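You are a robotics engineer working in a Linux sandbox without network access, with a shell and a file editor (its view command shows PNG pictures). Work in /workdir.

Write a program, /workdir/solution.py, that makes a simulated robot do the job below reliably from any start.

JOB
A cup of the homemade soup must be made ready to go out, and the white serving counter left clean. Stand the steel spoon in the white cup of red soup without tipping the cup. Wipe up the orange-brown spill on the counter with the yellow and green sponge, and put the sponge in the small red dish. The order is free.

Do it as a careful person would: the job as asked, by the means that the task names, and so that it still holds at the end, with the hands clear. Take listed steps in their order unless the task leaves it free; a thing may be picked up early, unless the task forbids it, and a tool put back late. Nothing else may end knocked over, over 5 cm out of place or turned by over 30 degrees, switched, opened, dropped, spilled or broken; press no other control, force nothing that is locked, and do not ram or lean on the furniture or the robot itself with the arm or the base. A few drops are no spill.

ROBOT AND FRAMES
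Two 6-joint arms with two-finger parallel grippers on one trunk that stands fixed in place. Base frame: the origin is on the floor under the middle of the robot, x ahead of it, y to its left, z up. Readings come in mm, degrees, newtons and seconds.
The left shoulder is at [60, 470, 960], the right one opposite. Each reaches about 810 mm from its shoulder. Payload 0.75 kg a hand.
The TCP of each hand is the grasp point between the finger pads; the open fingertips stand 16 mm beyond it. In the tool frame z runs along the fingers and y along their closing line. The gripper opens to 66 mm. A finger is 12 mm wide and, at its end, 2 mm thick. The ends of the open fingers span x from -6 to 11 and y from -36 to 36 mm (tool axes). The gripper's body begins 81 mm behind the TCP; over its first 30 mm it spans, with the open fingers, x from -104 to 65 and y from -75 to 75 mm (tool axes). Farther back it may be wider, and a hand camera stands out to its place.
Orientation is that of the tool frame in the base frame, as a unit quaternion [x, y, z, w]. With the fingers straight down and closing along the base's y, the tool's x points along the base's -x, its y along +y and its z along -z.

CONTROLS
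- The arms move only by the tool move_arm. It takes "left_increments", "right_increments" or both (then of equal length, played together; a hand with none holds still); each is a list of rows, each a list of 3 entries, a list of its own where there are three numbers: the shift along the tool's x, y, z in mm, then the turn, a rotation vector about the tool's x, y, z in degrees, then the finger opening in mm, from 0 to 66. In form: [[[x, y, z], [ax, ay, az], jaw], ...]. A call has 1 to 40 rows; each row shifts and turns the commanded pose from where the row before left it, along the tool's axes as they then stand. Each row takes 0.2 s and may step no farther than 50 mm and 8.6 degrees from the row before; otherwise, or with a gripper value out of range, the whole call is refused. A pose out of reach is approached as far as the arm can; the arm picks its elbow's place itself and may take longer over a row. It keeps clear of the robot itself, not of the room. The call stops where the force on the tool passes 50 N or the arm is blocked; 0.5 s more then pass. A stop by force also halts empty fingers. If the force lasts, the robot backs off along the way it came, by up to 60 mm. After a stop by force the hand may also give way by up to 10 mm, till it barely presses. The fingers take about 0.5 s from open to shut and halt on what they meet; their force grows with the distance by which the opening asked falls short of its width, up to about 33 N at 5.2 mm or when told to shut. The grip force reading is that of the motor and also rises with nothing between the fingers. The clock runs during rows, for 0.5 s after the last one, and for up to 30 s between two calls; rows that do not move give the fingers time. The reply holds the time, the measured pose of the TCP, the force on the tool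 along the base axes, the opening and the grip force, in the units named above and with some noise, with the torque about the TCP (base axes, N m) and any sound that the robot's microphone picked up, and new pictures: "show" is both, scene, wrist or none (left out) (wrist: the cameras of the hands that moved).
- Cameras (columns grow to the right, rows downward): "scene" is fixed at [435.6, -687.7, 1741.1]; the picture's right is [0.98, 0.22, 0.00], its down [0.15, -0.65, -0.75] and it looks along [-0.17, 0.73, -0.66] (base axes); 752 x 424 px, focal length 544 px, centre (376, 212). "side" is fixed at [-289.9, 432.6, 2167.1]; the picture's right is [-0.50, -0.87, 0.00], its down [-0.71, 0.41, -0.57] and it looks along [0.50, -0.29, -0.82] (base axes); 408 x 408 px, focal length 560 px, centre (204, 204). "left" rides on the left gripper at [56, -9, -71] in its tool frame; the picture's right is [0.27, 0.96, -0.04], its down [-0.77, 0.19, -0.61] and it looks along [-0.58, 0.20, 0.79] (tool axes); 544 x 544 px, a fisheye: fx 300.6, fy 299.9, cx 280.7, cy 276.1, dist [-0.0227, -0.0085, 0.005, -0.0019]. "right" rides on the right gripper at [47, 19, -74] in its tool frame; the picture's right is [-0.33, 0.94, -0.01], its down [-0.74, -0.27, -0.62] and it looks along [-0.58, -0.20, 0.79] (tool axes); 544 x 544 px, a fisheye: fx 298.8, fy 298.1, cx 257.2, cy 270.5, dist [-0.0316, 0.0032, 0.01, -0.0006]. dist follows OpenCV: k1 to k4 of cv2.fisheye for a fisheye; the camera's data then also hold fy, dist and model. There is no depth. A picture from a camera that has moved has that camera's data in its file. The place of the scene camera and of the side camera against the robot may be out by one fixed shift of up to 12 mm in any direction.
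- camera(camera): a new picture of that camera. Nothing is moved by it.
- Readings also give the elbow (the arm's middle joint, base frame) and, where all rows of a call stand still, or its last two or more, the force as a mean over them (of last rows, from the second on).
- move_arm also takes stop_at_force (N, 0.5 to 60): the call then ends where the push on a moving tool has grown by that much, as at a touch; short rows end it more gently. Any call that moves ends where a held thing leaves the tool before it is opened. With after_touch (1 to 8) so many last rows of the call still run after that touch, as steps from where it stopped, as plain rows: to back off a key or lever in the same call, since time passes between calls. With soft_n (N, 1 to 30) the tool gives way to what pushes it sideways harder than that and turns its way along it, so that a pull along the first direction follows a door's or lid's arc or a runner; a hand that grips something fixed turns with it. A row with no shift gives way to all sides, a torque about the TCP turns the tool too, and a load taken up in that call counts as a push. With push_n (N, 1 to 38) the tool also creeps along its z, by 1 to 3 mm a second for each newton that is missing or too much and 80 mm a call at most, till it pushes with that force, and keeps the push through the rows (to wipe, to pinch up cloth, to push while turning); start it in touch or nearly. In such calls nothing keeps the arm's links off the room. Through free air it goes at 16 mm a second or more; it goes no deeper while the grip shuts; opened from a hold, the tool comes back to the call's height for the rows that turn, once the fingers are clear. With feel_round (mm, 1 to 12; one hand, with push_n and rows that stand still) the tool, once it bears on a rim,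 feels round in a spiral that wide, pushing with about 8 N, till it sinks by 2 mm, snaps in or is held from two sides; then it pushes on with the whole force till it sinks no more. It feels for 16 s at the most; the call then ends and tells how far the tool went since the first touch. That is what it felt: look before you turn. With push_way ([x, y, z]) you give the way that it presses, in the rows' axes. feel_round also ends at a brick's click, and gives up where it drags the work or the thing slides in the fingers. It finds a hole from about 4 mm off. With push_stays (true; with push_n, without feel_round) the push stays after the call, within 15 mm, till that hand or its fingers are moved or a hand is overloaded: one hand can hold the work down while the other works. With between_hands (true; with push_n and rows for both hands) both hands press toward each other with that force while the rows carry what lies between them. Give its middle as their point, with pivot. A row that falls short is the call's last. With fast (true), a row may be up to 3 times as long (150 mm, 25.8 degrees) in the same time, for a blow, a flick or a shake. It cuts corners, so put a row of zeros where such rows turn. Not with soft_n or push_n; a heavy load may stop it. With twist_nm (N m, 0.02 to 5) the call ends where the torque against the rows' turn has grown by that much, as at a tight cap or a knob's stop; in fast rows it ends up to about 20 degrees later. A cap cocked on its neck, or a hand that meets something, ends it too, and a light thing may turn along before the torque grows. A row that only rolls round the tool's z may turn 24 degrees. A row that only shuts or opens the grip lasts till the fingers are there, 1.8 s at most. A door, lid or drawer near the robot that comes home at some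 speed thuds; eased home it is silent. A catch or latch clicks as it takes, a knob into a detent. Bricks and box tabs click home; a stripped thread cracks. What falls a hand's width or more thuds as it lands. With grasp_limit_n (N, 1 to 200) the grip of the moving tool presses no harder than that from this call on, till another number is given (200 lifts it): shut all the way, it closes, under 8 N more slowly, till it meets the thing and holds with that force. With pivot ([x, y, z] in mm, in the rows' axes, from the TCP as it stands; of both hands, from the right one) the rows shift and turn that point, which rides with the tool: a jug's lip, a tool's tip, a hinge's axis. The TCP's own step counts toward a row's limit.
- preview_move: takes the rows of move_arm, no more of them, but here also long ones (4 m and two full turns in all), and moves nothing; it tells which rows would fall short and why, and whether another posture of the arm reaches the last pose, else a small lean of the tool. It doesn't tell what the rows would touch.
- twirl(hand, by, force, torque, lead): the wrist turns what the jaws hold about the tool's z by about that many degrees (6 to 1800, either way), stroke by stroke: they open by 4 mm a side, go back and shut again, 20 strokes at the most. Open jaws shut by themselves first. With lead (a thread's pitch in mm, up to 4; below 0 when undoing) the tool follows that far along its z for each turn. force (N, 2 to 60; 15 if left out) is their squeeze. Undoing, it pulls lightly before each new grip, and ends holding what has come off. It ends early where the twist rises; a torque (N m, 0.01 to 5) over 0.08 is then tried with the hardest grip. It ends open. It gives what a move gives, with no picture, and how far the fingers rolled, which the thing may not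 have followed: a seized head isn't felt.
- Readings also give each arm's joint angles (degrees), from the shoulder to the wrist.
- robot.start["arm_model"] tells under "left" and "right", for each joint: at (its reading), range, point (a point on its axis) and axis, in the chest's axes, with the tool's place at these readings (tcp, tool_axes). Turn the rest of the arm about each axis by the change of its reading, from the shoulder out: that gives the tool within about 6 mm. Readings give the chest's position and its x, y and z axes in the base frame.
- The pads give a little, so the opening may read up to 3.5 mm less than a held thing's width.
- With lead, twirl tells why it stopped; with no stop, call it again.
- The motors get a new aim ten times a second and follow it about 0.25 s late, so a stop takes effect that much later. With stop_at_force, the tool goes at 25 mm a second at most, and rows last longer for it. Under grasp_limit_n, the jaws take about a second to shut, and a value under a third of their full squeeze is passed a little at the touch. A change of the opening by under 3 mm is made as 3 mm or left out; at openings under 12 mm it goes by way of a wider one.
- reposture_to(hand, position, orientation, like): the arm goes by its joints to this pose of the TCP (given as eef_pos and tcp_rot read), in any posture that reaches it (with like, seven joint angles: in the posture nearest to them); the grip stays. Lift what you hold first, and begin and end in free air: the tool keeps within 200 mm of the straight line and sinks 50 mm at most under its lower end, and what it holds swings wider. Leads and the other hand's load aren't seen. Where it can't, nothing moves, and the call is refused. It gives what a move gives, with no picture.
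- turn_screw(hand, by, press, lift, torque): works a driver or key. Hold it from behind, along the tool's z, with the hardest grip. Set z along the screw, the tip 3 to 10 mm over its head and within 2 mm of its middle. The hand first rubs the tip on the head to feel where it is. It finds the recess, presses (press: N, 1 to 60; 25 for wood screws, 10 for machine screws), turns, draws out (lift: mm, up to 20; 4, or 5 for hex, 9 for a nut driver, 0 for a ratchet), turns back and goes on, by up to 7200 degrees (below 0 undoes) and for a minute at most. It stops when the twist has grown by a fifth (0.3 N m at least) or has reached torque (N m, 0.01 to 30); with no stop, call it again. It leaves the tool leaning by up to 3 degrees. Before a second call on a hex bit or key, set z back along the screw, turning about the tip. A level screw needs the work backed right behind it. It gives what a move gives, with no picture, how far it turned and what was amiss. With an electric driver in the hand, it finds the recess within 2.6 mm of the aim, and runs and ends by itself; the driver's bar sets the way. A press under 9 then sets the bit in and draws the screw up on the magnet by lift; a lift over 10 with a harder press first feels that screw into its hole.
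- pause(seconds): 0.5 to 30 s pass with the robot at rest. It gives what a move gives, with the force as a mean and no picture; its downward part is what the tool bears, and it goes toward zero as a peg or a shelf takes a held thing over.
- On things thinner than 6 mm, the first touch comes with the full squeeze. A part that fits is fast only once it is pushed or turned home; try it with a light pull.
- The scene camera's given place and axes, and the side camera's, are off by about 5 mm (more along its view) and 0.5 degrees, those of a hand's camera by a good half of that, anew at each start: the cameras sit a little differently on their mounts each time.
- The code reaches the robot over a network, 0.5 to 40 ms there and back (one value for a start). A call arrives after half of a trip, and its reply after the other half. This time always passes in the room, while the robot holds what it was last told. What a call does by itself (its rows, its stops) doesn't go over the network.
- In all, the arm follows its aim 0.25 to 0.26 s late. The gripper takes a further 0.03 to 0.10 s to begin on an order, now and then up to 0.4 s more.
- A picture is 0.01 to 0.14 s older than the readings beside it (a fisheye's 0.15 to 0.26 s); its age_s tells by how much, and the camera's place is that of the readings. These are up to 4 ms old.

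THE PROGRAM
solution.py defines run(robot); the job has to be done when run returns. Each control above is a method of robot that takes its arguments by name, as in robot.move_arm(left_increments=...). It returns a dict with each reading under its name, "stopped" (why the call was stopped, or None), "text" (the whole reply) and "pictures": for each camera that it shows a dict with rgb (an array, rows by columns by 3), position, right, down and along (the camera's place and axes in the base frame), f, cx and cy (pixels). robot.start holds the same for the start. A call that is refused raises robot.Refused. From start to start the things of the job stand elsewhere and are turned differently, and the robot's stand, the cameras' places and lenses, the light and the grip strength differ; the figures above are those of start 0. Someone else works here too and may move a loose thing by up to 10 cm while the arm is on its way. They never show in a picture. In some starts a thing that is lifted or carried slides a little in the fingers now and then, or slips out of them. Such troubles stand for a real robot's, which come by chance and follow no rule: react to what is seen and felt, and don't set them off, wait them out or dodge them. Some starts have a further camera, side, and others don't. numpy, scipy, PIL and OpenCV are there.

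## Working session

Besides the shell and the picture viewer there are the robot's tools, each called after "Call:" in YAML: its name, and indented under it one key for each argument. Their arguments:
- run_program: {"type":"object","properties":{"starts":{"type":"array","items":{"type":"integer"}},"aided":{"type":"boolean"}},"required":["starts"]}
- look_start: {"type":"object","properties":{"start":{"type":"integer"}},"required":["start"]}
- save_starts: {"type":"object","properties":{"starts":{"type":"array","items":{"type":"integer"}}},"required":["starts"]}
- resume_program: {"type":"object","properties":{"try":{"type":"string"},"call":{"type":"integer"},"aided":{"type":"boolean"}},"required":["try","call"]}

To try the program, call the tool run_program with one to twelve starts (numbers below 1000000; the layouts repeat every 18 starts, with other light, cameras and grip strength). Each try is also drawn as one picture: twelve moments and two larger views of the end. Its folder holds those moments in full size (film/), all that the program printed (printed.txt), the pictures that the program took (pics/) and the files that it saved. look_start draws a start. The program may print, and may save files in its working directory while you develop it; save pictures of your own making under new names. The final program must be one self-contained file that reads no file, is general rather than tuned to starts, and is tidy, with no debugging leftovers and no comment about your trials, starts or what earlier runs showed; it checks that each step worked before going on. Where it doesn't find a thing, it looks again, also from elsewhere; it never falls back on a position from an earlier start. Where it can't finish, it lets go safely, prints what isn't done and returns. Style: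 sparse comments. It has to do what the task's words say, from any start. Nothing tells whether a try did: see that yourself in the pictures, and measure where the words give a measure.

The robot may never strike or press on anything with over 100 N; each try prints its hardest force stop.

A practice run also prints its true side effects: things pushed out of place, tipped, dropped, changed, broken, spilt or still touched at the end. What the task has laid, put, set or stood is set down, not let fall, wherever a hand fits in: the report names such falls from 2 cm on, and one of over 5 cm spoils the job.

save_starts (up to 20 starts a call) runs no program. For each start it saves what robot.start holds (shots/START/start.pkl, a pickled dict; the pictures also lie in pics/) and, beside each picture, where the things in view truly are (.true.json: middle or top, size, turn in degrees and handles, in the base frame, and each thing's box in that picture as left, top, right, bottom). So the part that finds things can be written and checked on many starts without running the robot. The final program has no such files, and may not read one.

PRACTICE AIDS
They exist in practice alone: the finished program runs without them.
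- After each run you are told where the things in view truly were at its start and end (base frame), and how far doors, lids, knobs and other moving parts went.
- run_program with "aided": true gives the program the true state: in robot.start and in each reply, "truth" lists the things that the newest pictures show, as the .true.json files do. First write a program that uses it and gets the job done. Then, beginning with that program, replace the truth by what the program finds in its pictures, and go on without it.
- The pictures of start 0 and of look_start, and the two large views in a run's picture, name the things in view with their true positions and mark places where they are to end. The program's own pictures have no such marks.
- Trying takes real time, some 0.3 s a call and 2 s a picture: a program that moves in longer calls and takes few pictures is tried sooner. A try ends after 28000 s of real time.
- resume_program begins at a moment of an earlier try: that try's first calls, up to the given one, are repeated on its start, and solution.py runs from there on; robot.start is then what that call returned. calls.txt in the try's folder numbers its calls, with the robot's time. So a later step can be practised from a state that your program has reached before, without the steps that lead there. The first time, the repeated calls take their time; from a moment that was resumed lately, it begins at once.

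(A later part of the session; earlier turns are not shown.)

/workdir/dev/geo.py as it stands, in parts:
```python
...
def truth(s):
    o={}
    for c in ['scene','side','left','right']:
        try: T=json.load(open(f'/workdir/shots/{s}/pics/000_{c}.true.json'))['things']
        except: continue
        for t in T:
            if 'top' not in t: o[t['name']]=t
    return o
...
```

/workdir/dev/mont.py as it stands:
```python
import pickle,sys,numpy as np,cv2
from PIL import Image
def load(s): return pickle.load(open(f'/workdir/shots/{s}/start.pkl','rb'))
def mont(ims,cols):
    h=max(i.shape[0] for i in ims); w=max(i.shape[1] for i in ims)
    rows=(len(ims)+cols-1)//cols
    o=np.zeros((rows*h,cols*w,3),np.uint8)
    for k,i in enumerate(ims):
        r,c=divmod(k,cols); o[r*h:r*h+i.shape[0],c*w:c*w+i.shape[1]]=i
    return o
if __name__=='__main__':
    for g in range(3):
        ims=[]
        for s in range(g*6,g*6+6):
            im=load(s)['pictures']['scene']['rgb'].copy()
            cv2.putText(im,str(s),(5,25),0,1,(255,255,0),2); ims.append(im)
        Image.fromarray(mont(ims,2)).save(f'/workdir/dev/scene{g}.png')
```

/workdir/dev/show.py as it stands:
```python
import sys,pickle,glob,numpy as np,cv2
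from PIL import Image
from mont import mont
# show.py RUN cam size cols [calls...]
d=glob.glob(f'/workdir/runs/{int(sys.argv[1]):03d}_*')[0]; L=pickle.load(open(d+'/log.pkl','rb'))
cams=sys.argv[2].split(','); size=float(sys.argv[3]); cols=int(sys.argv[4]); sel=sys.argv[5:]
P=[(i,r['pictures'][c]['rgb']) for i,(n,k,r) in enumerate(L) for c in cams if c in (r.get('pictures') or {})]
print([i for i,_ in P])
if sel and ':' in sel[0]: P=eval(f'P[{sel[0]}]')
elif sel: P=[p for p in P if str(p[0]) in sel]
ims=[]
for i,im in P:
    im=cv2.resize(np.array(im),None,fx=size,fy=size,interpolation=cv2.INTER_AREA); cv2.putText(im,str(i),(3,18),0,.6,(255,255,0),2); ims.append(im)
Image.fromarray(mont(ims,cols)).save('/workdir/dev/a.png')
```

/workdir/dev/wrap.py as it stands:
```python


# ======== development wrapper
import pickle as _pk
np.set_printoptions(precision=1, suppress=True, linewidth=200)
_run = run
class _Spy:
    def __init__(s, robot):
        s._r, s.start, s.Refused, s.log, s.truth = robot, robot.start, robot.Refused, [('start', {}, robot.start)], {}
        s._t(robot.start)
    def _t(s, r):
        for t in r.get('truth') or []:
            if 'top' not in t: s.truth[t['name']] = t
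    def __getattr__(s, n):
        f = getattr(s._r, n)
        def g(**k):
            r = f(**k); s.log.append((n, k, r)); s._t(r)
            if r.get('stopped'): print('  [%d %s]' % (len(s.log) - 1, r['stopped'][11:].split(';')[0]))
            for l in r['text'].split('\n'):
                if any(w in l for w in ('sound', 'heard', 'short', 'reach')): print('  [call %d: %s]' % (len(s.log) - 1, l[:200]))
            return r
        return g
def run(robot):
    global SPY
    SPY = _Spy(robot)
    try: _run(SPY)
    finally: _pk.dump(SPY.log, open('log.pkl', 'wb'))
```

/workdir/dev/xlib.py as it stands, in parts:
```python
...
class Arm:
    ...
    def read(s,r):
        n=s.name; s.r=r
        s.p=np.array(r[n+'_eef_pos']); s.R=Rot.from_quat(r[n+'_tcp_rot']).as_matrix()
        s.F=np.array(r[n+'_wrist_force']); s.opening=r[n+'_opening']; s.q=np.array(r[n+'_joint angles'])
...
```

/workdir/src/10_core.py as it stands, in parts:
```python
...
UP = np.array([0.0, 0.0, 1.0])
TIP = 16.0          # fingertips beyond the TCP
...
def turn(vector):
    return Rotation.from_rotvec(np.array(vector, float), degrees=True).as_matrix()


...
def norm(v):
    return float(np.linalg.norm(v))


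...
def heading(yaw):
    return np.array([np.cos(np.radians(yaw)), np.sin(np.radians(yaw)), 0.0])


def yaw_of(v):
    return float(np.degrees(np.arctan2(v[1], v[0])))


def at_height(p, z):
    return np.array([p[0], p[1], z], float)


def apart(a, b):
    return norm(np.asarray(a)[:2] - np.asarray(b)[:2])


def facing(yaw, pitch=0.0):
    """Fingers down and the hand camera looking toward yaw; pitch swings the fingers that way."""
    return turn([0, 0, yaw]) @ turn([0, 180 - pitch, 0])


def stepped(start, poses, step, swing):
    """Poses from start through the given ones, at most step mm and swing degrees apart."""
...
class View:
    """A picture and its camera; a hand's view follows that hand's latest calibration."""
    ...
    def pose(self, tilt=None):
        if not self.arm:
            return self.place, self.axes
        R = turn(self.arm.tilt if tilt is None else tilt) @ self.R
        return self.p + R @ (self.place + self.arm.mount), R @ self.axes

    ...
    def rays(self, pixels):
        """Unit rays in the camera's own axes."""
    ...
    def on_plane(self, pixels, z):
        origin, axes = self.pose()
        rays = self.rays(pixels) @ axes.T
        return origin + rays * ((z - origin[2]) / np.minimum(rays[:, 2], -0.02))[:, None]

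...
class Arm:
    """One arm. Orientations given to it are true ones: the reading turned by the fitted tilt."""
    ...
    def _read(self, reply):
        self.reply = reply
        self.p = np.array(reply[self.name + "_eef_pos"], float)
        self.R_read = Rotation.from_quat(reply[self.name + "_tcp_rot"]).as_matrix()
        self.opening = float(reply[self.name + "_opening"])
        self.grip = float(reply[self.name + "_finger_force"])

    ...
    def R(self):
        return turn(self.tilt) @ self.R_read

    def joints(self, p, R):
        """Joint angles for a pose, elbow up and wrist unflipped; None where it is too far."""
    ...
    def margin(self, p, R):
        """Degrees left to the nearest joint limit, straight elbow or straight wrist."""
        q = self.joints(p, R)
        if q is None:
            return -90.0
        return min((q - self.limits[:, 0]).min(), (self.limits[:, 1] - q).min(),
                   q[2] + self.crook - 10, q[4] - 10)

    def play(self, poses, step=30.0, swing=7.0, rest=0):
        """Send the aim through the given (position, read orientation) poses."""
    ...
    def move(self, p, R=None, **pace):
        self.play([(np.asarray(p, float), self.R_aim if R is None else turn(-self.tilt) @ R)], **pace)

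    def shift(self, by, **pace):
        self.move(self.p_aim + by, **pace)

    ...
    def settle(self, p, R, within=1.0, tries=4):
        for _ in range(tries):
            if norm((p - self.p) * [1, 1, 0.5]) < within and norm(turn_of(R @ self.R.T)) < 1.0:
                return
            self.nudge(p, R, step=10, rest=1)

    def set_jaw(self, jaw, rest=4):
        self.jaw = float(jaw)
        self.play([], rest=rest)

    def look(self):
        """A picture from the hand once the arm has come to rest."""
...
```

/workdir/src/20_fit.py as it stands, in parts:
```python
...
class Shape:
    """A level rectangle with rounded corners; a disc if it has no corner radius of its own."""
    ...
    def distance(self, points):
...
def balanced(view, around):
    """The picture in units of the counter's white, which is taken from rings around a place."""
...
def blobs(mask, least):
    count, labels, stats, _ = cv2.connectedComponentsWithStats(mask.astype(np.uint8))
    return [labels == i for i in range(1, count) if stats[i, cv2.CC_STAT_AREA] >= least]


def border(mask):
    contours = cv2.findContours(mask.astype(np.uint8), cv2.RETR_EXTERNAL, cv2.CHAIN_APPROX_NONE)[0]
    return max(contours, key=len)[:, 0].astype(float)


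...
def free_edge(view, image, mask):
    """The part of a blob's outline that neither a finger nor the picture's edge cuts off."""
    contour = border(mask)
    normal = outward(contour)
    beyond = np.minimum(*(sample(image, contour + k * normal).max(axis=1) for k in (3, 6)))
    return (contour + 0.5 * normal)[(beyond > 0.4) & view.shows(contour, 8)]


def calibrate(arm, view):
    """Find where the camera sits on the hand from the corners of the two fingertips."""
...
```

```bash
cd /workdir; tail -9 runs/006_start1/calls.txt | cut -c1-150
cat > dev/e4.py <<'E'
def tsp(robot,tag,a,cam='scene'):
    robot.camera(camera=cam); t=robot.truth['sponge']
    print(tag,len(robot.log)-1,a.p,'o',a.opening,'g',a.grip,'| rel',t['centre']-a.p,t['top_z'])
def run(robot):
    a=Arm(robot,'left'); R=a.R
    a.settle(at_height(a.p,1018),R); tsp(robot,'low',a)
    robot.pause(seconds=8); tsp(robot,'wait',a)
    for j in (58,58,45,45,30,30):
        a.set_jaw(j,2); a.set_jaw(66,2); tsp(robot,j,a)
    a.settle(at_height(a.p,1004),R); p=a.p.copy(); tsp(robot,'low',a)
    tip=p+R[:,2]*12
    for k in range(4):
        P=[]
        for i,s in enumerate((20,-20,20,-20,0)):
            Q=R@turn([0,s,0]); P.append((tip+UP*(k*5+i)-Q[:,2]*12,Q))
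        a.play(P); tsp(robot,'rock',a,'left')
E
cat src/10_core.py src/20_fit.py dev/e4.py dev/wrap.py > solution.py
```

```text
71 53.6 s camera
72 55.4 s move_arm
73 56.4 s move_arm
74 57.9 s move_arm
75 58.6 s move_arm
76 58.7 s camera
77 60.2 s move_arm
78 61.0 s move_arm
79 61.0 s camera
```

Call:
resume_program:
  try: "006_start1"
  call: 78
  aided: true

```text
start 1: the program ran to its end; ended at 116 s after 36 calls; force stops 0; side effects: sponge is still touched; picture: runs/007_start1/film.png
truly, at the start (base frame, mm): soup spoon middle [305.0, -89.0, 988.0], turned -89.0 degrees; soup cup top [438.0, -44.0, 985.0], turned -125.0 degrees; sponge middle [320.0, 225.0, 996.0]; sponge dish top [328.0, 361.0, 983.0], turned 94.0 degrees; red sponge dish middle [328.0, 361.0, 986.0], turned 94.0 degrees; soup cup middle [438.0, -44.0, 1014.0], turned -125.0 degrees
truly, at the end (base frame, mm): soup spoon middle [305.0, -89.0, 988.0], turned -89.0 degrees; soup cup top [438.0, -44.0, 985.0], turned -125.0 degrees; sponge middle [367.0, 228.0, 1024.0]; sponge dish top [328.0, 361.0, 983.0], turned 94.0 degrees; red sponge dish middle [328.0, 361.0, 986.0], turned 94.0 degrees; soup cup middle [438.0, -44.0, 1014.0], turned -125.0 degrees
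low 5 [ 365.1  232.9 1019.3] o 66.0 g 0.0 | rel [ 2.9 -3.9 -4.3] 1032.0
wait 7 [ 365.1  232.9 1019.3] o 66.0 g 0.0 | rel [ 2.9 -3.9 -4.3] 1032.0
58 10 [ 364.9  233.1 1019.9] o 66.0 g 0.2 | rel [  3.1  -3.1 -23.9] 1012.0
58 13 [ 364.9  233.1 1019.9] o 65.6 g 0.2 | rel [  3.1  -3.1 -23.9] 1012.0
  [14 row 2 (left hand): the held thing left the tool]
45 16 [ 365.   232.9 1020.2] o 66.0 g 0.2 | rel [  3.   -2.9 -24.2] 1012.0
  [17 row 2 (left hand): the held thing left the tool]
45 19 [ 365.4  232.8 1020.2] o 65.6 g 0.1 | rel [  2.6  -2.8 -24.2] 1012.0
  [20 row 2 (left hand): the held thing left the tool]
30 22 [ 365.3  232.8 1020.2] o 66.0 g 0.1 | rel [  2.7  -2.8 -24.2] 1012.0
  [23 row 2 (left hand): the held thing left the tool]
30 25 [ 364.9  232.8 1020.3] o 66.0 g 0.1 | rel [  3.1  -2.8 -24.3] 1012.0
low 28 [ 365.2  232.5 1005.7] o 66.0 g 0.0 | rel [ 2.8 -2.5 -9.7] 1012.0
rock 30 [ 363.8  235.2 1012.1] o 66.0 g 0.1 | rel [ 3.2 -6.2 -3.1] 1038.0
rock 32 [ 364.8  233.6 1017.2] o 66.0 g 0.0 | rel [ 3.2 -5.6 -3.2] 1041.0
rock 34 [ 364.8  234.4 1022.4] o 66.0 g 0.1 | rel [ 3.2 -6.4 -3.4] 1052.0
rock 36 [ 364.7  235.  1027.6] o 66.0 g 0.1 | rel [ 2.3 -7.  -3.6] 1057.0
```

```bash
cd /workdir; cat > dev/e5.py <<'E'
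def tsp(robot,tag,a,look=True):
    if look: a.look()
    robot.camera(camera='scene'); t=robot.truth['soup spoon']
    print(tag,len(robot.log)-1,a.p,'e',a.p-a.p_aim,'o',a.opening,'g',a.grip,'|',t['centre'],t['yaw'],t['tilt'],t['foot_top_z'],t['handles'])
def run(robot):
    a=Arm(robot,'right'); t=robot.truth['soup spoon']; z=t['foot_top_z'][0]; c=at_height(t['centre'],z); yaw=t['yaw']; u=heading(yaw)
    cup=at_height(robot.truth['soup cup']['centre'],z)
    a.move(c+[90,0,180],facing(50)); print('cal',calibrate(a,a.look()),a.mount)
    a.move(c+UP*100,facing(yaw)); a.look()
    a.move(c+UP*50,facing(yaw)); a.look()
    a.move(c+UP*50-heading(yaw-90)*5,facing(yaw-90)); a.look()
    a.move(c+UP*30-heading(yaw-90)*50,facing(yaw-90,35)); a.look()
    g=c-u*40; R=facing(yaw,25)
    a.move(c+UP*70,facing(yaw-45,25)); a.jaw=36.
    a.move(g+UP*45,R); a.settle(g+UP*45-u*7,R); tsp(robot,'over',a)
    for i in range(14):
        z0=a.p[2]; a.shift(-UP*3,rest=1); print(a.p[2]-z,end=' ')
        if a.p[2]<z+22 and z0-a.p[2]<0.3: break
    tsp(robot,'touch',a)
    a.set_jaw(0,5); tsp(robot,'shut',a)
    a.shift(UP*60,step=10); tsp(robot,'lift',a)
    tipT=R.T@(u*(88.5+40+7)+UP*(10-17))
    best=[]
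    for phi in range(-180,180,10):
        Q=facing(phi,25-52); p=cup+heading(phi)*12+UP*12-Q@tipT
        best.append((round(min(a.margin(p,Q),a.margin(p+UP*80,Q))),phi))
    print(best)
    phi=max(best)[1]; Q=facing(phi,25-52); p=cup+heading(phi)*12+UP*12-Q@tipT
    a.move(a.p+UP*120); a.move(p+UP*80,Q); a.settle(p+UP*80,Q); tsp(robot,'above',a)
    a.settle(p+UP*30,Q); tsp(robot,'in',a)
    a.settle(p,Q,2,2); tsp(robot,'down',a)
    a.set_jaw(25,5); tsp(robot,'open',a)
    a.shift(-Q[:,2]*60,step=10); tsp(robot,'away',a)
    robot.pause(seconds=5); tsp(robot,'end',a,False)
E
cat src/10_core.py src/20_fit.py dev/e5.py dev/wrap.py > solution.py
```

```text
(no output)
```

Call:
run_program:
  starts: [0]
  aided: true

```text
start 0: the program ran to its end; ended at 71 s after 80 calls; force stops 0; side effects: spoon on the floor; sponge was laid on the spill, not wiped over it; picture: runs/008_start0/film.png
truly, at the start (base frame, mm): soup spoon middle [335.0, -139.0, 959.0], turned 79.0 degrees; soup cup top [502.0, -61.0, 956.0], turned 32.0 degrees; sponge middle [348.0, 212.0, 966.0]; sponge dish top [378.0, 403.0, 954.0], turned -54.0 degrees; red sponge dish middle [378.0, 403.0, 957.0], turned -54.0 degrees; soup cup middle [502.0, -61.0, 984.0], turned 32.0 degrees
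truly, at the end (base frame, mm): soup spoon middle [697.0, -618.0, 9.0], turned -179.0 degrees; soup cup top [502.0, -61.0, 956.0], turned 32.0 degrees; sponge middle [348.0, 212.0, 966.0]; sponge dish top [378.0, 403.0, 954.0], turned -54.0 degrees; red sponge dish middle [378.0, 403.0, 957.0], turned -54.0 degrees; soup cup middle [502.0, -61.0, 984.0], turned 32.0 degrees
0), (-90, 160), (-90, 170)]
  [call 51: right hand out of reach, approached as far as the arm can: row 9 (row 9: the arm is stretched; short by 18.0 mm and 6.0 degrees)]
  [call 52: right hand out of reach, approached as far as the arm can: row 1 (row 1: the arm is stretched; short by 5.0 mm and 2.0 degrees)]
  [call 54: right hand out of reach, approached as far as the arm can: row 11 (row 11: joint 3 at its end (1 is at the shoulder); short by 11.0 mm and 0.0 degrees)]
  [call 55: right hand out of reach, approached as far as the arm can: row 1 (row 1: the arm is stretched; short by 9.0 mm and 0.0 degrees)]
above 58 [ 609.4 -272.1 1113.5] e [-178.6 -676.4 -210.7] o 9.2 g 33.2 | [591.0, -270.0, 1072.0] 172.0 54 [995.0, 1150.0] [[606.0, -272.0, 1092.0]]
  [call 59: right hand out of reach, approached as far as the arm can: row 1 (row 1: the arm is stretched; short by 10.0 mm and 0.0 degrees)]
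  [call 60: right hand out of reach, approached as far as the arm can: row 1 (row 1: the arm is stretched; short by 9.0 mm and 0.0 degrees)]
  [call 61: right hand out of reach, approached as far as the arm can: row 1 (row 1: the arm is stretched; short by 9.0 mm and 0.0 degrees)]
  [call 62: right hand out of reach, approached as far as the arm can: row 1 (row 1: the arm is stretched; short by 9.0 mm and 0.0 degrees)]
in 65 [ 611.1 -271.5 1112.8] e [   -3.9 -1473.7  -171. ] o 9.2 g 33.4 | [593.0, -269.0, 1072.0] 172.0 54 [994.0, 1149.0] [[608.0, -271.0, 1092.0]]
  [call 66: right hand out of reach, approached as far as the arm can: row 1 (row 1: the arm is stretched; short by 10.0 mm and 0.0 degrees)]
  [call 67: right hand out of reach, approached as far as the arm can: row 1 (row 1: the arm is stretched; short by 10.0 mm and 0.0 degrees)]
down 70 [ 611.3 -271.2 1112.3] e [   84.8 -1871.2   -92.5] o 9.2 g 32.9 | [594.0, -269.0, 1071.0] 172.0 54 [994.0, 1149.0] [[608.0, -271.0, 1091.0]]
  [call 71: heard: thud, thud]
open 74 [ 611.8 -270.9 1112.5] e [   85.3 -1870.9   -92.3] o 25.1 g 0.1 | [697.0, -618.0, 9.0] -179.0 4 [-1.0, 20.0] [[722.0, -617.0, 9.0]]
  [call 75: right hand out of reach, approached as far as the arm can: row 1 (row 1: the arm is stretched; short by 7.0 mm and 0.0 degrees)]
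away 78 [ 612.4 -272.4 1112.6] e [  112.8 -1877.1  -145.7] o 25.1 g 0.1 | [697.0, -618.0, 9.0] -179.0 4 [-1.0, 20.0] [[722.0, -617.0, 9.0]]
end 80 [ 612.4 -272.4 1112.6] e [  112.8 -1877.1  -145.7] o 25.1 g 0.1 | [697.0, -618.0, 9.0] -179.0 4 [-1.0, 20.0] [[722.0, -617.0, 9.0]]
```

```bash
cd /workdir/dev; python3 show.py 8 right 0.7 4 2:14
```

```text
[0, 4, 7, 10, 13, 16, 24, 40, 44, 48, 57, 64, 69, 73, 77]
```

View /workdir/dev/a.png

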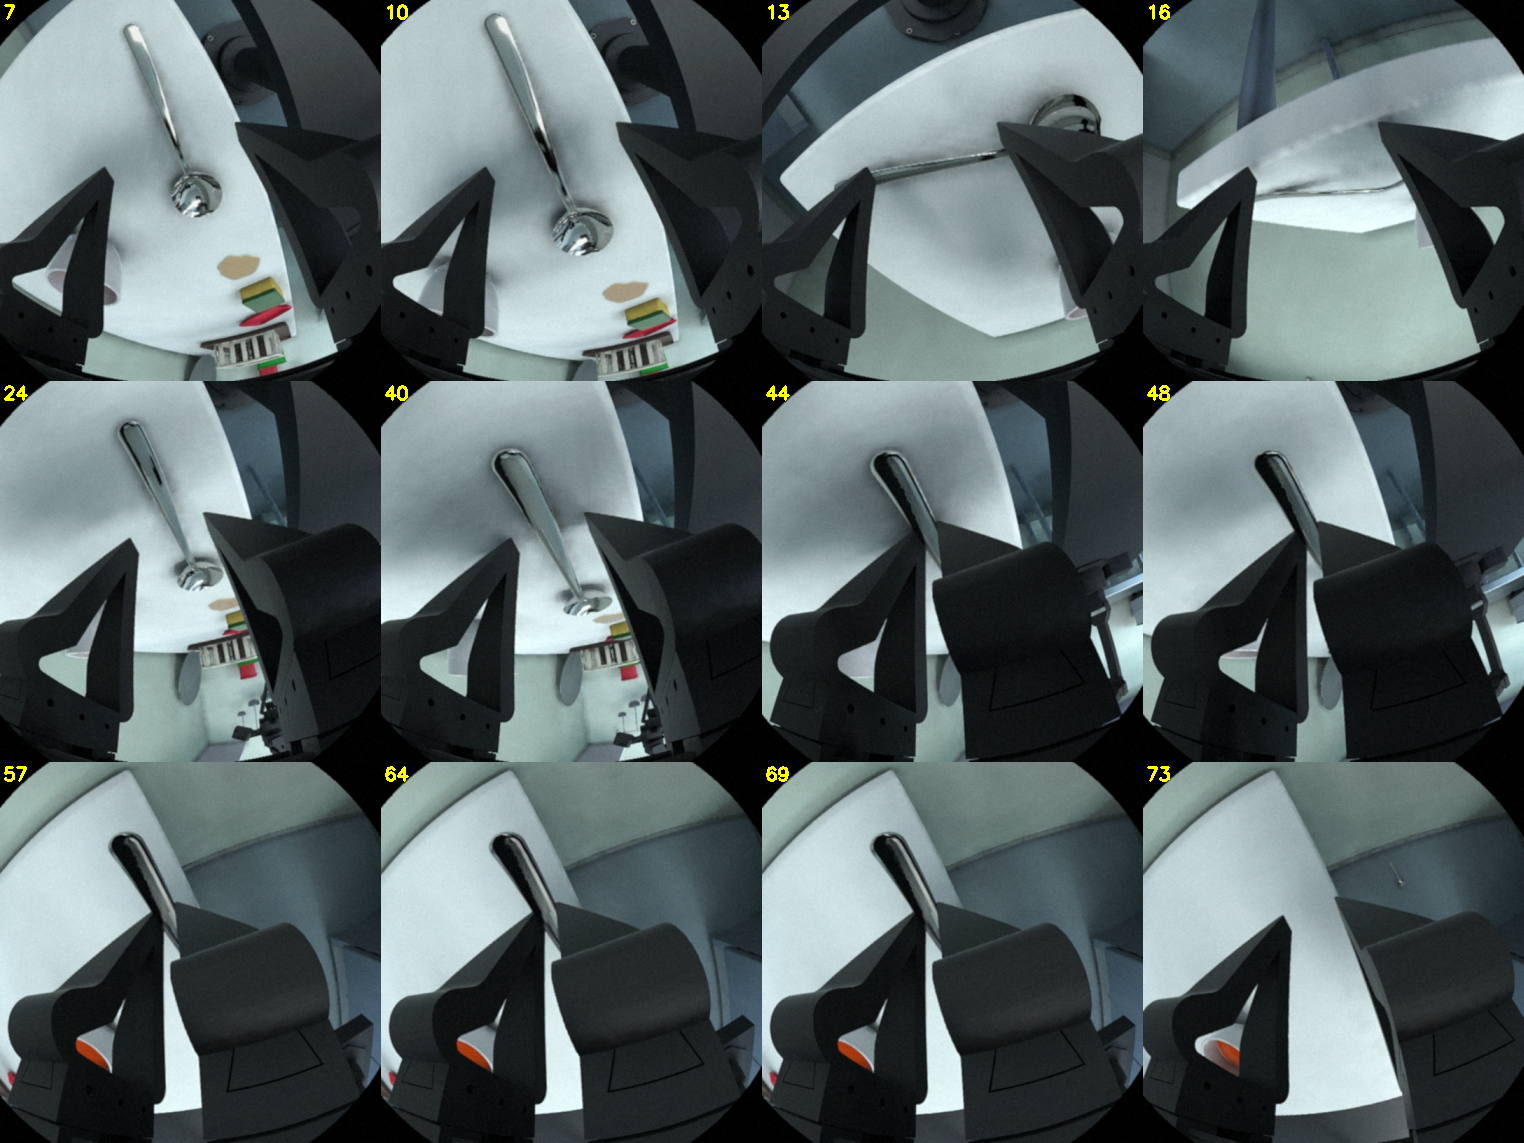

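```bash
cd /workdir; grep -v "call " runs/008*/printed.txt | head -6 | cut -c1-330
cat > dev/lib.py <<'E'
import glob,types,sys,pickle,os
import numpy as np
sys.path.insert(0,'/workdir/dev')
from geo import truth,load,mont
from PIL import Image
np.set_printoptions(precision=1,suppress=True,linewidth=200)
S=types.ModuleType('S'); sys.modules['S']=S
exec(compile(''.join(open(f).read() for f in sorted(glob.glob('/workdir/src/*.py'))),'S','exec'),S.__dict__)
from S import *
class Fake:
    def __init__(s,d): s.start=d
def runlog(n):
    d=glob.glob(f'/workdir/runs/{n:03d}_*')[0]; return pickle.load(open(d+'/log.pkl','rb')),int(d.split('start')[-1])
def save(ims,cols): Image.fromarray(mont([np.clip(i,0,255).astype(np.uint8) for i in ims],cols)).save('/workdir/dev/a.png')
E
cd dev; cat > t2.py <<'E'
from lib import *
for s in range(18):
    T=truth(s); f=Fake(load(s)); t=T['soup spoon']; z=t['foot_top_z'][0]; c=at_height(t['centre'],z); u=heading(t['yaw']); cup=at_height(T['soup cup']['centre'],z)
    for n in ('right','left'):
        a=Arm(f,n); out=[]
        if apart(cup,a.shoulder)>760: continue
        for flip in (0,180):
          for pitch in (-20,0,20,40):
            R=facing(t['yaw'],pitch)@turn([0,0,flip]); g=c-u*35+UP*1-R[:,2]*TIP; m0=min(a.margin(g,R),a.margin(g+UP*60,R))
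            tipT=R.T@(c+u*88+UP*10-g); best=[]
            for spins in ([0],[-45,45],[-90,90],[180]):
              b=-99
              for sp in spins:
                for phi in range(-180,180,10):
                    Q=turn([0,0,phi])@turn([0,55,0])@turn([sp,0,0])@turn([0,0,-t['yaw']])@R; p=cup+heading(phi)*12+UP*12-Q@tipT
                    b=max(b,min(a.margin(p,Q),a.margin(p+UP*75,Q)))
              best.append(b)
            out.append(('G' if m0>3 else '-')+''.join('0459'[i] if b>3 else '.' for i,b in enumerate(best)))
        print(s,n[0],round(apart(c,a.shoulder)),round(apart(cup,a.shoulder)),' '.join(out[:4]),'|',' '.join(out[4:]))
E
python3 t2.py
```

```text
cal True [-2.8  2.3  3.5]
over 25 [ 326.5 -184.5  997.5] e [ -5.9 -10.9  -1.6] o 36.0 g 0.1 | [335.0, -139.0, 959.0] 79.0 0 [950.0, 969.0] [[331.0, -164.0, 959.0]]
47.200000000000045 44.39999999999998 42.60000000000002 39.39999999999998 37.10000000000002 34.10000000000002 31.5 28.600000000000023 25.100000000000023 22.399999999999977 19.299999999999955 17.5 17.5 touch 41 [ 327.5 -183.1  967.5] e [-4.9 -9.5  7.4] o 36.3 g 1.0 | [335.0, -139.0, 959.0] 79.0 0 [950.0, 969.0] [[331.0, -164.0, 95
shut 45 [ 323.4 -181.3  967.1] e [-9.  -7.7  7. ] o 9.2 g 33.5 | [331.0, -137.0, 960.0] 80.0 1 [950.0, 969.0] [[327.0, -162.0, 959.0]]
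lift 49 [ 324.5 -183.5 1005.5] e [ -7.9  -9.9 -14.6] o 9.2 g 32.9 | [331.0, -139.0, 997.0] 80.0 2 [984.0, 1009.0] [[327.0, -164.0, 997.0]]
[(-90, -180), (-90, -170), (-90, -160), (-90, -150), (-90, -140), (-90, -130), (-90, -120), (-90, -110), (-90, -100), (-90, -90), (-90, -80), (-90, -70), (-90, -60), (-90, -50), (-90, -40), (-90, -30), (-90, -20), (-90, -10), (-90, 0), (-90, 10), (-90, 20), (-90, 30), (-90, 40), (-90, 50), (-90, 60), (-90, 70), (-90, 80), (-90, 
0 r 430 602 G0459 G0459 G.459 G.459 | G0459 G0459 G.459 G.459
0 l 668 691 -0459 -.459 -..59 -..59 | -0459 -.459 -..59 -..59
1 r 453 570 G0459 G0459 -.459 -.459 | G0459 G0459 -.459 -.459
1 l 610 638 -0459 -.459 G..59 G..59 | -0459 -.459 G..59 G..59
2 r 485 567 G0459 G0459 -.459 -.459 | G0459 G0459 -.459 -.459
2 l 649 730 -.459 -..59 G..59 G..59 | -.459 -..59 G..59 G..59
3 r 676 660 -0459 -.459 -..59 -..59 | -0459 -.459 -..59 -..59
3 l 463 581 G0459 G0459 G.459 G.459 | G0459 G0459 G.459 G.459
4 l 301 400 G045. G0459 G0459 G0459 | G045. G0459 G0459 G0459
5 r 562 524 G045. -0459 -0459 -.459 | G045. -0459 -0459 -.459
5 l 550 707 -.459 G.459 G..59 G..59 | -.459 G.459 G..59 G..59
6 r 536 631 -0459 G0459 G.459 G..59 | -0459 G0459 G.459 G..59
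6 l 635 752 -..5. -..59 -..59 -...9 | -..5. -..59 -..59 -...9
7 r 472 632 G0459 G0459 G.459 -..59 | G0459 G0459 G.459 -..59
7 l 689 649 -0459 -0459 -.459 G..59 | -0459 -0459 -.459 G..59
8 r 335 613 G0459 G0459 G.459 -..59 | G0459 G0459 G.459 -..59
8 l 696 622 -0459 -0459 -.459 G..59 | -0459 -0459 -.459 G..59
9 r 483 701 G.459 G..59 -..59 -..59 | G.459 G..59 -..59 -..59
9 l 653 750 -..5. -..59 -..59 G...9 | -..5. -..59 -..59 G...9
10 r 430 665 G0459 G.459 G..59 G..59 | G0459 G.459 G..59 G..59
10 l 661 618 -0459 -0459 -.459 -.459 | -0459 -0459 -.459 -.459
11 r 454 566 G0459 G0459 G.459 G.459 | G0459 G0459 G.459 G.459
11 l 663 742 -..5. -..59 -..59 -...9 | -..5. -..59 -..59 -...9
12 r 530 582 G0459 -0459 -.459 -.459 | G0459 -0459 -.459 -.459
13 r 516 631 G0459 -.459 -.459 -..59 | G0459 -.459 -.459 -..59
13 l 638 750 -..5. -..59 -..59 G...9 | -..5. -..59 -..59 G...9
14 r 453 606 G0459 G0459 G.459 G.459 | G0459 G0459 G.459 G.459Traceback (most recent call last):
  File "/workdir/dev/t2.py", line 3, in <module>
    T=truth(s); f=Fake(load(s)); t=T['soup spoon']; z=t['foot_top_z'][0]; c=at_height(t['centre'],z); u=heading(t['yaw']); cup=at_height(T['soup cup']['centre'],z)
                                                                                                                                         ~^^^^^^^^^^^^
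KeyError: 'soup cup'
```

```bash
cd /workdir; cat > dev/e6.py <<'E'
def run(robot):
    a=Arm(robot,'left'); T=robot.truth; z=T['soup spoon']['foot_top_z'][0]
    c=at_height((np.array(T['sponge']['centre'])+T['red sponge dish']['centre'])/2,z)
    a.move(c+[60,-130,190],facing(0)); print('cal',calibrate(a,a.look()),a.mount)
    rng=np.random.default_rng(1); n=0; rad=yaw_of(c-a.shoulder)
    while n<45:
        R=turn(heading(rad-90)*rng.uniform(-15,55))@turn(heading(rad)*rng.uniform(-35,35))@facing(rad+rng.uniform(-165,165))
        p=c-R@[rng.uniform(-20,30),rng.uniform(-30,30),rng.uniform(150,260)]
        if p[2]<z+150: continue
        path=stepped((a.p_aim,a.R_aim),[(p,R)],30,7)
        if min(a.margin(*k) for k in path)<8: continue
        a.move(p,R); a.look(); n+=1
E
cat src/10_core.py src/20_fit.py dev/e6.py dev/wrap.py > solution.py
```

```text
(no output)
```

Call:
run_program:
  starts: [2,15,11]
  aided: true

```text
start 2: the simulator could not run this start; take another

start 15: the program ran to its end; ended at 179 s after 147 calls; force stops 0; side effects: sponge was laid on the spill, not wiped over it; picture: runs/009_start15/film.png
truly, at the start (base frame, mm): soup spoon middle [381.0, 18.0, 932.0], turned -85.0 degrees; soup cup top [517.0, 13.0, 929.0], turned -86.0 degrees; sponge middle [510.0, 331.0, 939.0]; sponge dish top [459.0, 528.0, 927.0], turned -69.0 degrees; red sponge dish middle [459.0, 528.0, 930.0], turned -69.0 degrees; far fridge door middle [11.0, -785.0, 1088.0], turned to 0.0 degrees (shut 0.0, open 110.0); mug middle [462.0, 836.0, 980.0], turned -26.0 degrees
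truly, at the end (base frame, mm): soup spoon middle [381.0, 18.0, 932.0], turned -85.0 degrees; soup cup top [517.0, 13.0, 929.0], turned -86.0 degrees; sponge middle [510.0, 331.0, 939.0]; sponge dish top [459.0, 528.0, 927.0], turned -69.0 degrees; red sponge dish middle [459.0, 528.0, 930.0], turned -69.0 degrees; mug middle [462.0, 836.0, 980.0], turned -26.0 degrees; far fridge door middle [11.0, -785.0, 1088.0], turned to 0.0 degrees (shut 0.0, open 110.0); soup cup middle [517.0, 13.0, 957.0], turned -86.0 degrees
truly, parts that move: far fridge door turns from 0 (shut) to 110 (open) degrees: 0 at the start, 0 to 0 on the way, 0 at the end
  [call 1: left hand out of reach, approached as far as the arm can: row 8 (row 8: joint 5 at its end (1 is at the shoulder); short by 24.0 mm and 0.0 degrees)]
cal True [ 0.2  0.6 -0.7]

start 11: the program crashed; ended at 66 s after 55 calls; force stops 1, the hardest at 56 N; side effects: sponge was laid on the spill, not wiped over it; picture: runs/009_start11/film.png
truly, at the start (base frame, mm): soup spoon middle [354.0, -124.0, 956.0], turned 92.0 degrees; soup cup top [507.0, -123.0, 953.0], turned 17.0 degrees; sponge middle [341.0, 242.0, 963.0]; sponge dish top [459.0, 378.0, 951.0], turned 31.0 degrees; red sponge dish middle [459.0, 378.0, 954.0], turned 31.0 degrees; soup cup middle [507.0, -123.0, 981.0], turned 17.0 degrees
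truly, at the end (base frame, mm): soup spoon middle [354.0, -124.0, 956.0], turned 92.0 degrees; soup cup top [507.0, -123.0, 953.0], turned 17.0 degrees; sponge middle [341.0, 242.0, 963.0]; sponge dish top [459.0, 378.0, 951.0], turned 31.0 degrees; red sponge dish middle [459.0, 378.0, 954.0], turned 31.0 degrees; mug middle [434.0, 761.0, 1004.0], turned -27.0 degrees; cup rack middle [465.0, 843.0, 1010.0], turned -87.0 degrees; mug middle [514.0, 826.0, 1004.0], turned -87.0 degrees; brown serving tray middle [451.0, 881.0, 958.0], turned -87.0 degrees; mug middle [425.0, 920.0, 1004.0], turned 33.0 degrees; soup cup middle [507.0, -123.0, 981.0], turned 17.0 degrees
  [call 1: left hand out of reach, approached as far as the arm can: row 7 (row 7: joint 5 at its end (1 is at the shoulder); short by 23.0 mm and 0.0 degrees)]
cal False [0. 0. 0.]
  [call 7: left hand out of reach, approached as far as the arm can: row 1 (row 1: the arm can't take that pose from this posture; short by 14.0 mm and 6.0 degrees)]
  [call 10: left hand out of reach, approached as far as the arm can: row 19 (row 19: joint 6 at its end (1 is at the shoulder); short by 6.0 mm and 6.0 degrees)]
  [call 19: left hand out of reach, approached as far as the arm can: row 25 (row 25: joint 6 at its end (1 is at the shoulder); short by 3.0 mm and 3.0 degrees)]
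  [call 22: left hand out of reach, approached as far as the arm can: row 2 (row 2: joint 6 at its end (1 is at the shoulder); short by 6.0 mm and 7.0 degrees)]
  [call 40: left hand out of reach, approached as far as the arm can: row 13 (row 13: joint 6 at its end (1 is at the shoulder); short by 6.0 mm and 3.0 degrees)]
  [55 row 15 (left hand): the force on the tool passed its limit at 56 N (the readings are from after the stop)]
Traceback (most recent call last):
  File "solution.py", line 394, in run
    try: _run(SPY)
         ~~~~^^^^^
  File "solution.py", line 368, in run
    a.move(p,R); a.look(); n+=1
    ~~~~~~^^^^^
  File "solution.py", line 207, in move
    self.play([(np.asarray(p, float), self.R_aim if R is None else turn(-self.tilt) @ R)], **pace)
    ~~~~~~~~~^^^^^^^^^^^^^^^^^^^^^^^^^^^^^^^^^^^^^^^^^^^^^^^^^^^^^^^^^^^^^^^^^^^^^^^^^^^^^^^^^^^^^
  File "solution.py", line 200, in play
    raise Trouble(stopped)
<run_path>.Trouble: stopped in row 15 (left hand): the force on the tool passed its limit at 56 N (the readings are from after the stop); the commanded pose is now the measured one
```

```bash
cd /workdir/dev; python3 - <<'E'
s=open('lib.py').read()
s=s.replace("def runlog(n):\n    d=glob.glob(f'/workdir/runs/{n:03d}_*')[0]; return pickle.load(open(d+'/log.pkl','rb')),int(d.split('start')[-1])","def runlog(n,s='*'):\n    d=glob.glob(f'/workdir/runs/{n:03d}_start{s}')[0]; return pickle.load(open(d+'/log.pkl','rb'))")
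open('lib.py','w').write(s)
s=open('show.py').read()
s=s.replace("d=glob.glob(f'/workdir/runs/{int(sys.argv[1]):03d}_*')[0]","n,_,st=sys.argv[1].partition('_'); d=glob.glob(f'/workdir/runs/{int(n):03d}_start{st or chr(42)}')[0]")
open('show.py','w').write(s)
E
cat > t3.py <<'E'
from lib import *
L=runlog(9,11); a=Arm(Fake(L[0][2]),'left')
for i in (1,4,7,10,19,22,40,52,55):
    r=L[i][2]; a._read(r); print(i,a.p,np.array(r['left_joint angles']),a.joints(a.p,a.R),a.R[:,2]*10,a.R[:,0]*10,r['left_wrist_force'])
E
python3 t3.py | sed 's/  */ /g'; python3 -c "
from PIL import Image
im=Image.open('../runs/009_start11/film.png'); print(im.size); w,h=im.size; im.crop((0,int(h*.6),w,h)).resize((int(w*.7),int(h*.4*.7))).save('a.png')"; ls ../runs/009_start11/film
```

```text
1 [ 438.7 185.2 1137.6] [ 36.9 36.6 0. 18.4 0.2 124.7 36.9] [-36.9 36.5 18.5 -0.2 124.6 -37. ] [ 0. -0.1 -10. ] [-10. -0. -0.] [-13.4, 9.1, -10.1]
4 [ 203.7 403.1 1107. ] [-35.5 -67.9 0. 136. 43.7 89.6 -24.6] [ 36.6 -67.8 135.9 -44.2 90.3 25.3] [ 6.3 -4. -6.7] [-7.7 -1.8 -6.1] [2.8, 3.7, 7.9]
7 [ 204.5 400. 1105.4] [-23.4 -68.4 0. 136.1 37.9 82.2 -14.4] [ 23.3 -68.5 136.1 -37.8 82.2 14.3] [ 6.3 -3.9 -6.7] [-7.7 -2.1 -6. ] [3.1, 3.6, 5.2]
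10 [ 262.1 487.1 1115.4] [ -52.9 -21.9 0. 123.9 55.9 114.2 -175.2] [ 53. -21.9 123.9 -55.9 114.3 175.1] [ 3. -8.6 -4.1] [ 7.3 4.8 -4.8] [-6.0, -8.0, -5.3]
19 [ 271.4 408.3 1133.3] [ -27.7 -34.7 0. 120.9 50.6 97.9 -175.2] [ 27.7 -34.7 120.9 -50.6 98. 175.2] [ 2.7 -7.2 -6.4] [ 9.1 4.2 -0.9] [-7.3, -3.6, -8.3]
22 [ 271.7 399.7 1134.6] [ -22.3 -34.5 0. 118.6 46.9 96.3 -175.1] [ 22.2 -34.5 118.6 -46.9 96.4 175.1] [ 2.4 -6.9 -6.9] [ 9.3 3.6 -0.4] [0.1, 2.4, -6.6]
40 [ 212.4 433.9 1090.5] [ -55.7 -43.8 0. 137. 51.9 111.3 -175. ] [ 55.8 -43.7 136.9 -51.8 111.5 175.1] [ 3.8 -7.4 -5.5] [ 7. 6.2 -3.4] [8.0, 6.9, 4.5]
52 [ 325.2 463.5 1082.5] [-32.1 -5.6 0. 112.2 50.7 108.9 79. ] [ 32. -5.6 112.2 -50.6 108.9 -79.1] [-0.2 -8.8 -4.8] [ 3.5 -4.6 8.2] [-9.9, -5.4, -4.3]
55 [ 344.2 465.7 1003.6] [-34.7 12. 0. 121.4 59.7 106.5 -25.3] [ 34.8 12. 121.4 -59.7 106.5 25.2] [ 0.3 -9.9 -1.6] [-9. -0.9 4.2] [1.4, 2.4, 2.5]
(1280, 1000)
00_0s.png
01_6s.png
02_13s.png
03_20s.png
04_26s.png
05_31s.png
06_31s.png
07_39s.png
08_46s.png
09_54s.png
10_62s.png
11_66s.png
```

View /workdir/dev/a.png

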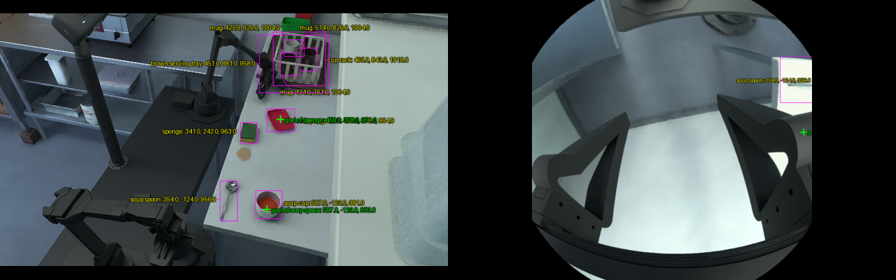

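```bash
cd /workdir/dev; cat > t4.py <<'E'
from lib import *
def go(n,s):
    L=runlog(n,s); a=Arm(Fake(L[0][2]),'left'); T=truth(s); V=[]
    if s==15: print([l for l in L[1][2]['text'].split('\n') if 'reach' in l or 'command' in l], [k for k in L[1][2] if not k.startswith(('left_','right_'))])
    for nm,k,r in L[1:]:
        if nm=='move_arm': a._read(r)
        elif 'left' in r['pictures']: V.append(View(r['pictures']['left'],a))
    M=[]
    for v in V:
        a.mount=np.zeros(3)
        if calibrate(a,v): M.append(a.mount)
    a.mount=np.median(M,0); print(len(M),a.mount,np.std(M,0))
    t=T['sponge']; C=np.array(t['corners']); e=max([C[1]-C[0]+C[2]-C[3],C[2]-C[1]+C[3]-C[0]],key=lambda e:norm(e[:2])); d=T['red sponge dish']; k=T['soup spoon']['size'][0]/177
    sp=Shape(at_height(t['centre'],t['top_z']-1),yaw_of(e),95*k,65*k,8); di=Shape(at_height(d['centre'],d['foot_top_z'][1]-1.5),d['yaw']+90,d['size'][1],d['size'][0],20)
    out=[]
    for v in V:
        im=balanced(v,di.centre); E=[]
        for sh,f,th in((sp,greenness,.07),(di,redness,.2)):
            g=f(im); B=blobs(g>th,500)
            if not B: break
            m=min(B,key=lambda m:apart(v.on_plane(border(m).mean(0),sh.centre[2])[0],sh.centre))
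            m=max(blobs((g>np.median(g[m])/2)&ndimage.binary_dilation(m,iterations=4),200),key=np.sum)
            px=free_edge(v,im,m)
            if len(px)>0.6*len(border(m)): E.append((sh,v.rays(px[::3])))
        if len(E)<2: continue
        def res(x):
            o,ax=v.pose(x[3:]); o=o+x[:3]; R=[]
            for sh,ray in E:
                ray=ray@ax.T; re=(sh.centre[2]-o[2])/np.minimum(ray[:,2],-.02); R.append(sh.distance(o+ray*re[:,None])*300/re)
            return np.concatenate(R)
        r=least_squares(res,least_squares(res,np.zeros(6)).x,loss='cauchy'); err=np.median(np.abs(res(r.x)))
        if err<0.7: out.append((a.joints(v.p,v.R),r.x,v.p,v.R,err))
    for q,x,p,R,err in out[:12]: print(q.round(0),x,round(err,2))
    X=np.array([o[1] for o in out]); print(len(out),'mean',X.mean(0),'sd',X.std(0))
    def J(q,p,R):
        R1=turn([0,0,q[0]]); R2=R1@turn([0,q[1]+q[2],0]); el=a.shoulder+(R1@turn([0,q[1]-a.crook,0]))[:,2]*a.links[0]; w=p-R[:,2]*a.links[2]
        ax=[UP,R1[:,1],R1[:,1],R2[:,2],(R2@turn([0,0,q[3]]))[:,1],R[:,2]]; pt=[a.shoulder,a.shoulder,el,w,w,w]
        return np.array([np.r_[np.cross(u,p-o)*np.pi/180,u] for u,o in zip(ax,pt)]).T
    W=np.array([1,1,1,3,3,3.])
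    for name,f in dict(world=lambda q,p,R:np.eye(6),joint=J,tool=lambda q,p,R:np.kron(np.eye(2),R),jt=lambda q,p,R:np.c_[J(q,p,R),np.eye(6)[:,:3]],jtool=lambda q,p,R:np.c_[J(q,p,R),np.kron(np.eye(2),R)[:,:5]]).items():
        A=np.concatenate([f(q,p,R)*W[:,None] for q,x,p,R,_ in out]); b=(X*W).ravel(); c=np.linalg.lstsq(A,b,rcond=None)[0]
        print(name,c,'res',((b-A@c).reshape(-1,6)/W).std(0))
go(9,15); go(9,11)
E
python3 t4.py | sed 's/  */ /g'
```

```text
['left hand out of reach, approached as far as the arm can: row 8 (row 8: joint 5 at its end (1 is at the shoulder); short by 24.0 mm and 0.0 degrees)'] ['stopped', 'text', 'clock', 'left hand out of reach, approached as far as the arm can', "left joints allow a turn about the tool's z of", 'chest position', 'chest axes', 'truth', 'pictures']
15 [-0.1 0.8 -0.8] [0.5 0.3 0.6]Traceback (most recent call last):
  File "/workdir/dev/t4.py", line 43, in <module>
    go(9,15); go(9,11)
    ~~^^^^^^
  File "/workdir/dev/t4.py", line 33, in go
    for q,x,p,R,err in out[:12]: print(q.round(0),x,round(err,2))
                                       ^^^^^^^
AttributeError: 'NoneType' object has no attribute 'round'
```

```bash
cd /workdir/dev; sed -i 's/if err<0.7: out/if err<0.7 and a.joints(v.p,v.R) is not None: out/; /if s==15: print/d' t4.py; python3 t4.py | sed 's/  */ /g'
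```

```text
15 [-0.1 0.8 -0.8] [0.5 0.3 0.6]
[ 23. -57. 138. -30. 61. 7.] [ 2.7 -7. 3.3 -1. 3.5 1.7] 0.49
[ -37. -14. 109. 35. 78. -116.] [4.6 4.1 2.8 0.1 0.3 2.3] 0.42
[ 27. -53. 140. -39. 55. 115.] [ 3.1 -1.3 -2. -1.7 2.7 -0. ] 0.55
[-31. -28. 108. 25. 80. -36.] [ 5. 4.5 2.7 -0.2 1.3 2.3] 0.42
[ -32. 22. 62. 32. 110. -104.] [ 0.4 2.4 4.6 0.7 -0.7 2.1] 0.36
[ -2. -31. 123. -8. 52. 103.] [ 3.8 2.3 0.6 -0.8 3.1 1.2] 0.44
[-25. -0. 83. 21. 93. 136.] [-0.9 5. 1.4 0.3 -0.4 2.1] 0.3
[ -7. 16. 63. 1. 105. 116.] [0.4 3.6 2.2 0.5 1.3 1.8] 0.37
[ 2. 22. 52. -10. 113. 138.] [-1.6 0.3 1.8 1.2 1. 1.6] 0.46
[-19. -1. 91. 16. 79. 97.] [1. 4.3 0.7 0.2 0.7 1.9] 0.35
[ 2. 15. 67. -6. 98. 19.] [-3. 1. 0.8 0.6 0.8 1.7] 0.35
[ 0. 22. 56. -8. 108. 57.] [-3.9 0.7 1.5 1.1 0.4 1.9] 0.37
41 mean [ 1.1 2.2 1.5 -0. 1.1 1.7] sd [3.4 2.7 2.3 0.7 1.2 0.6]
world [ 1.1 2.2 1.5 -0. 1.1 1.7] res [3.4 2.7 2.3 0.7 1.2 0.6]
joint [ 0.1 0.8 -1.2 0.6 1.7 -1.8] res [2.7 2.3 1.8 0.2 0.8 0.3]
tool [ 0.8 0.5 0.6 0.2 0.5 -1.9] res [3.3 2.6 2.4 0.5 0.8 0.6]
jt [-0. 0.1 -0.4 0.6 1.8 -1.9 5. 0.1 0.4] res [2.4 1.6 1.6 0.2 0.8 0.3]
jtool [-0. 0.6 -1.7 0.7 2.2 -1.8 0.4 -0. 4.9 0.2 0.1] res [1.8 1.3 1.9 0.3 0.8 0.5]
2 [0. 2. 1.4] [0.1 0.1 0. ]
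[-37. 37. 18. -0. 125. -37.] [ 0.9 4. 3.2 -2.9 2.7 -2.1] 0.32
[ 39. -47. 113. -43. 106. 71.] [ 6.1 -4. 13.3 -2.2 -3. -0.9] 0.5
[-69. -24. 101. 31. 97. -91.] [-5.1 0.6 -3. 0. 5.2 -0.6] 0.54
[ 29. -3. 117. -52. 103. 7.] [ 8.5 3.5 15.5 -3. -2.5 2.8] 0.54
[ 32. -6. 112. -51. 109. -79.] [11.3 0.9 17.7 -3.1 -2.2 1.8] 0.43
5 mean [ 4.3 1. 9.3 -2.2 0. 0.2] sd [5.8 2.8 7.9 1.2 3.3 1.8]
world [ 4.3 1. 9.3 -2.2 0. 0.2] res [5.8 2.8 7.9 1.2 3.3 1.8]
joint [ 1.8 0.3 -1.1 -4.4 0.9 1. ] res [1.8 1.7 1. 0.4 0.4 0.5]
tool [ 1.3 -2.2 -5.7 1.4 1.2 1.3] res [4.9 4.5 8.5 1.3 2.9 1.4]
jt [ 1.5 0.1 0.3 -4.3 0.1 1.2 1.9 2.2 6.5] res [1.4 1.2 1. 0.4 0.5 0.2]
jtool [ 1.8 0.4 -1.2 -4.5 0.8 1. 1.3 1.2 0.3 -0.5 0.1] res [1.4 1.2 0.4 0.5 0.3 0.5]
```

```bash
cd /workdir/dev; python3 - <<'E'
s=open('t4.py').read()
i=s.index("    W=np.array"); 
s=s[:i].replace("    for q,x,p,R,err in out[:12]: print(q.round(0),x,round(err,2))\n","")+'''    W=np.array([1,1,1,3,3,3.])
    def mom(q,p,R,cx=0):
        j=J(q,p,R); d=R@[cx,0,-110]
        return -(j[2]*180/np.pi+np.cross(j[3:].T,d)[:,2])
    F={}
    for cx in (0,-10,10):
        F['lin%d'%cx]=lambda q,p,R,cx=cx:np.c_[J(q,p,R),(J(q,p,R)*mom(q,p,R,cx)/[1,300,300,90,90,1])[:,1:5]]
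        F['tanh%d'%cx]=lambda q,p,R,cx=cx:np.c_[J(q,p,R),(J(q,p,R)*np.tanh(mom(q,p,R,cx)/[1,900,900,15,15,1]))[:,1:5]]
    for name,f in F.items():
        A=np.concatenate([f(q,p,R)*W[:,None] for q,x,p,R,_ in out]); b=(X*W).ravel(); c=np.linalg.lstsq(A,b,rcond=None)[0]
        print(name,c,'res',((b-A@c).reshape(-1,6)/W).std(0))
go(9,15)
'''
open('t5.py','w').write(s)
E
python3 t5.py | sed 's/  */ /g'
```

```text
15 [-0.1 0.8 -0.8] [0.5 0.3 0.6]
41 mean [ 1.1 2.2 1.5 -0. 1.1 1.7] sd [3.4 2.7 2.3 0.7 1.2 0.6]
lin0 [ 0.1 2.7 1.4 0.5 1.6 -1.8 -1.6 -2.5 -0.9 0.8] res [1.9 1.9 1.7 0.5 0.5 0.3]
tanh0 [ 0.1 2.8 0.9 0.6 1.6 -1.8 -5.2 -6.6 -0.4 0.3] res [2. 1.9 1.7 0.5 0.5 0.3]
lin-10 [ 0.1 2.6 0.9 0.5 1.6 -1.8 -1.5 -2. -0.9 0.7] res [1.9 2. 1.7 0.5 0.5 0.3]
tanh-10 [ 0.1 2.7 0.6 0.6 1.6 -1.8 -4.9 -5.6 -0.4 0.3] res [2. 2. 1.7 0.5 0.5 0.3]
lin10 [ 0.1 2.6 0.5 0.5 1.6 -1.8 -1.5 -1.7 -1. 0.6] res [2. 1.8 1.7 0.5 0.5 0.3]
tanh10 [ 0.1 2.7 0.2 0.5 1.7 -1.8 -4.9 -4.5 -0.4 0.2] res [2. 1.9 1.7 0.5 0.5 0.3]
```

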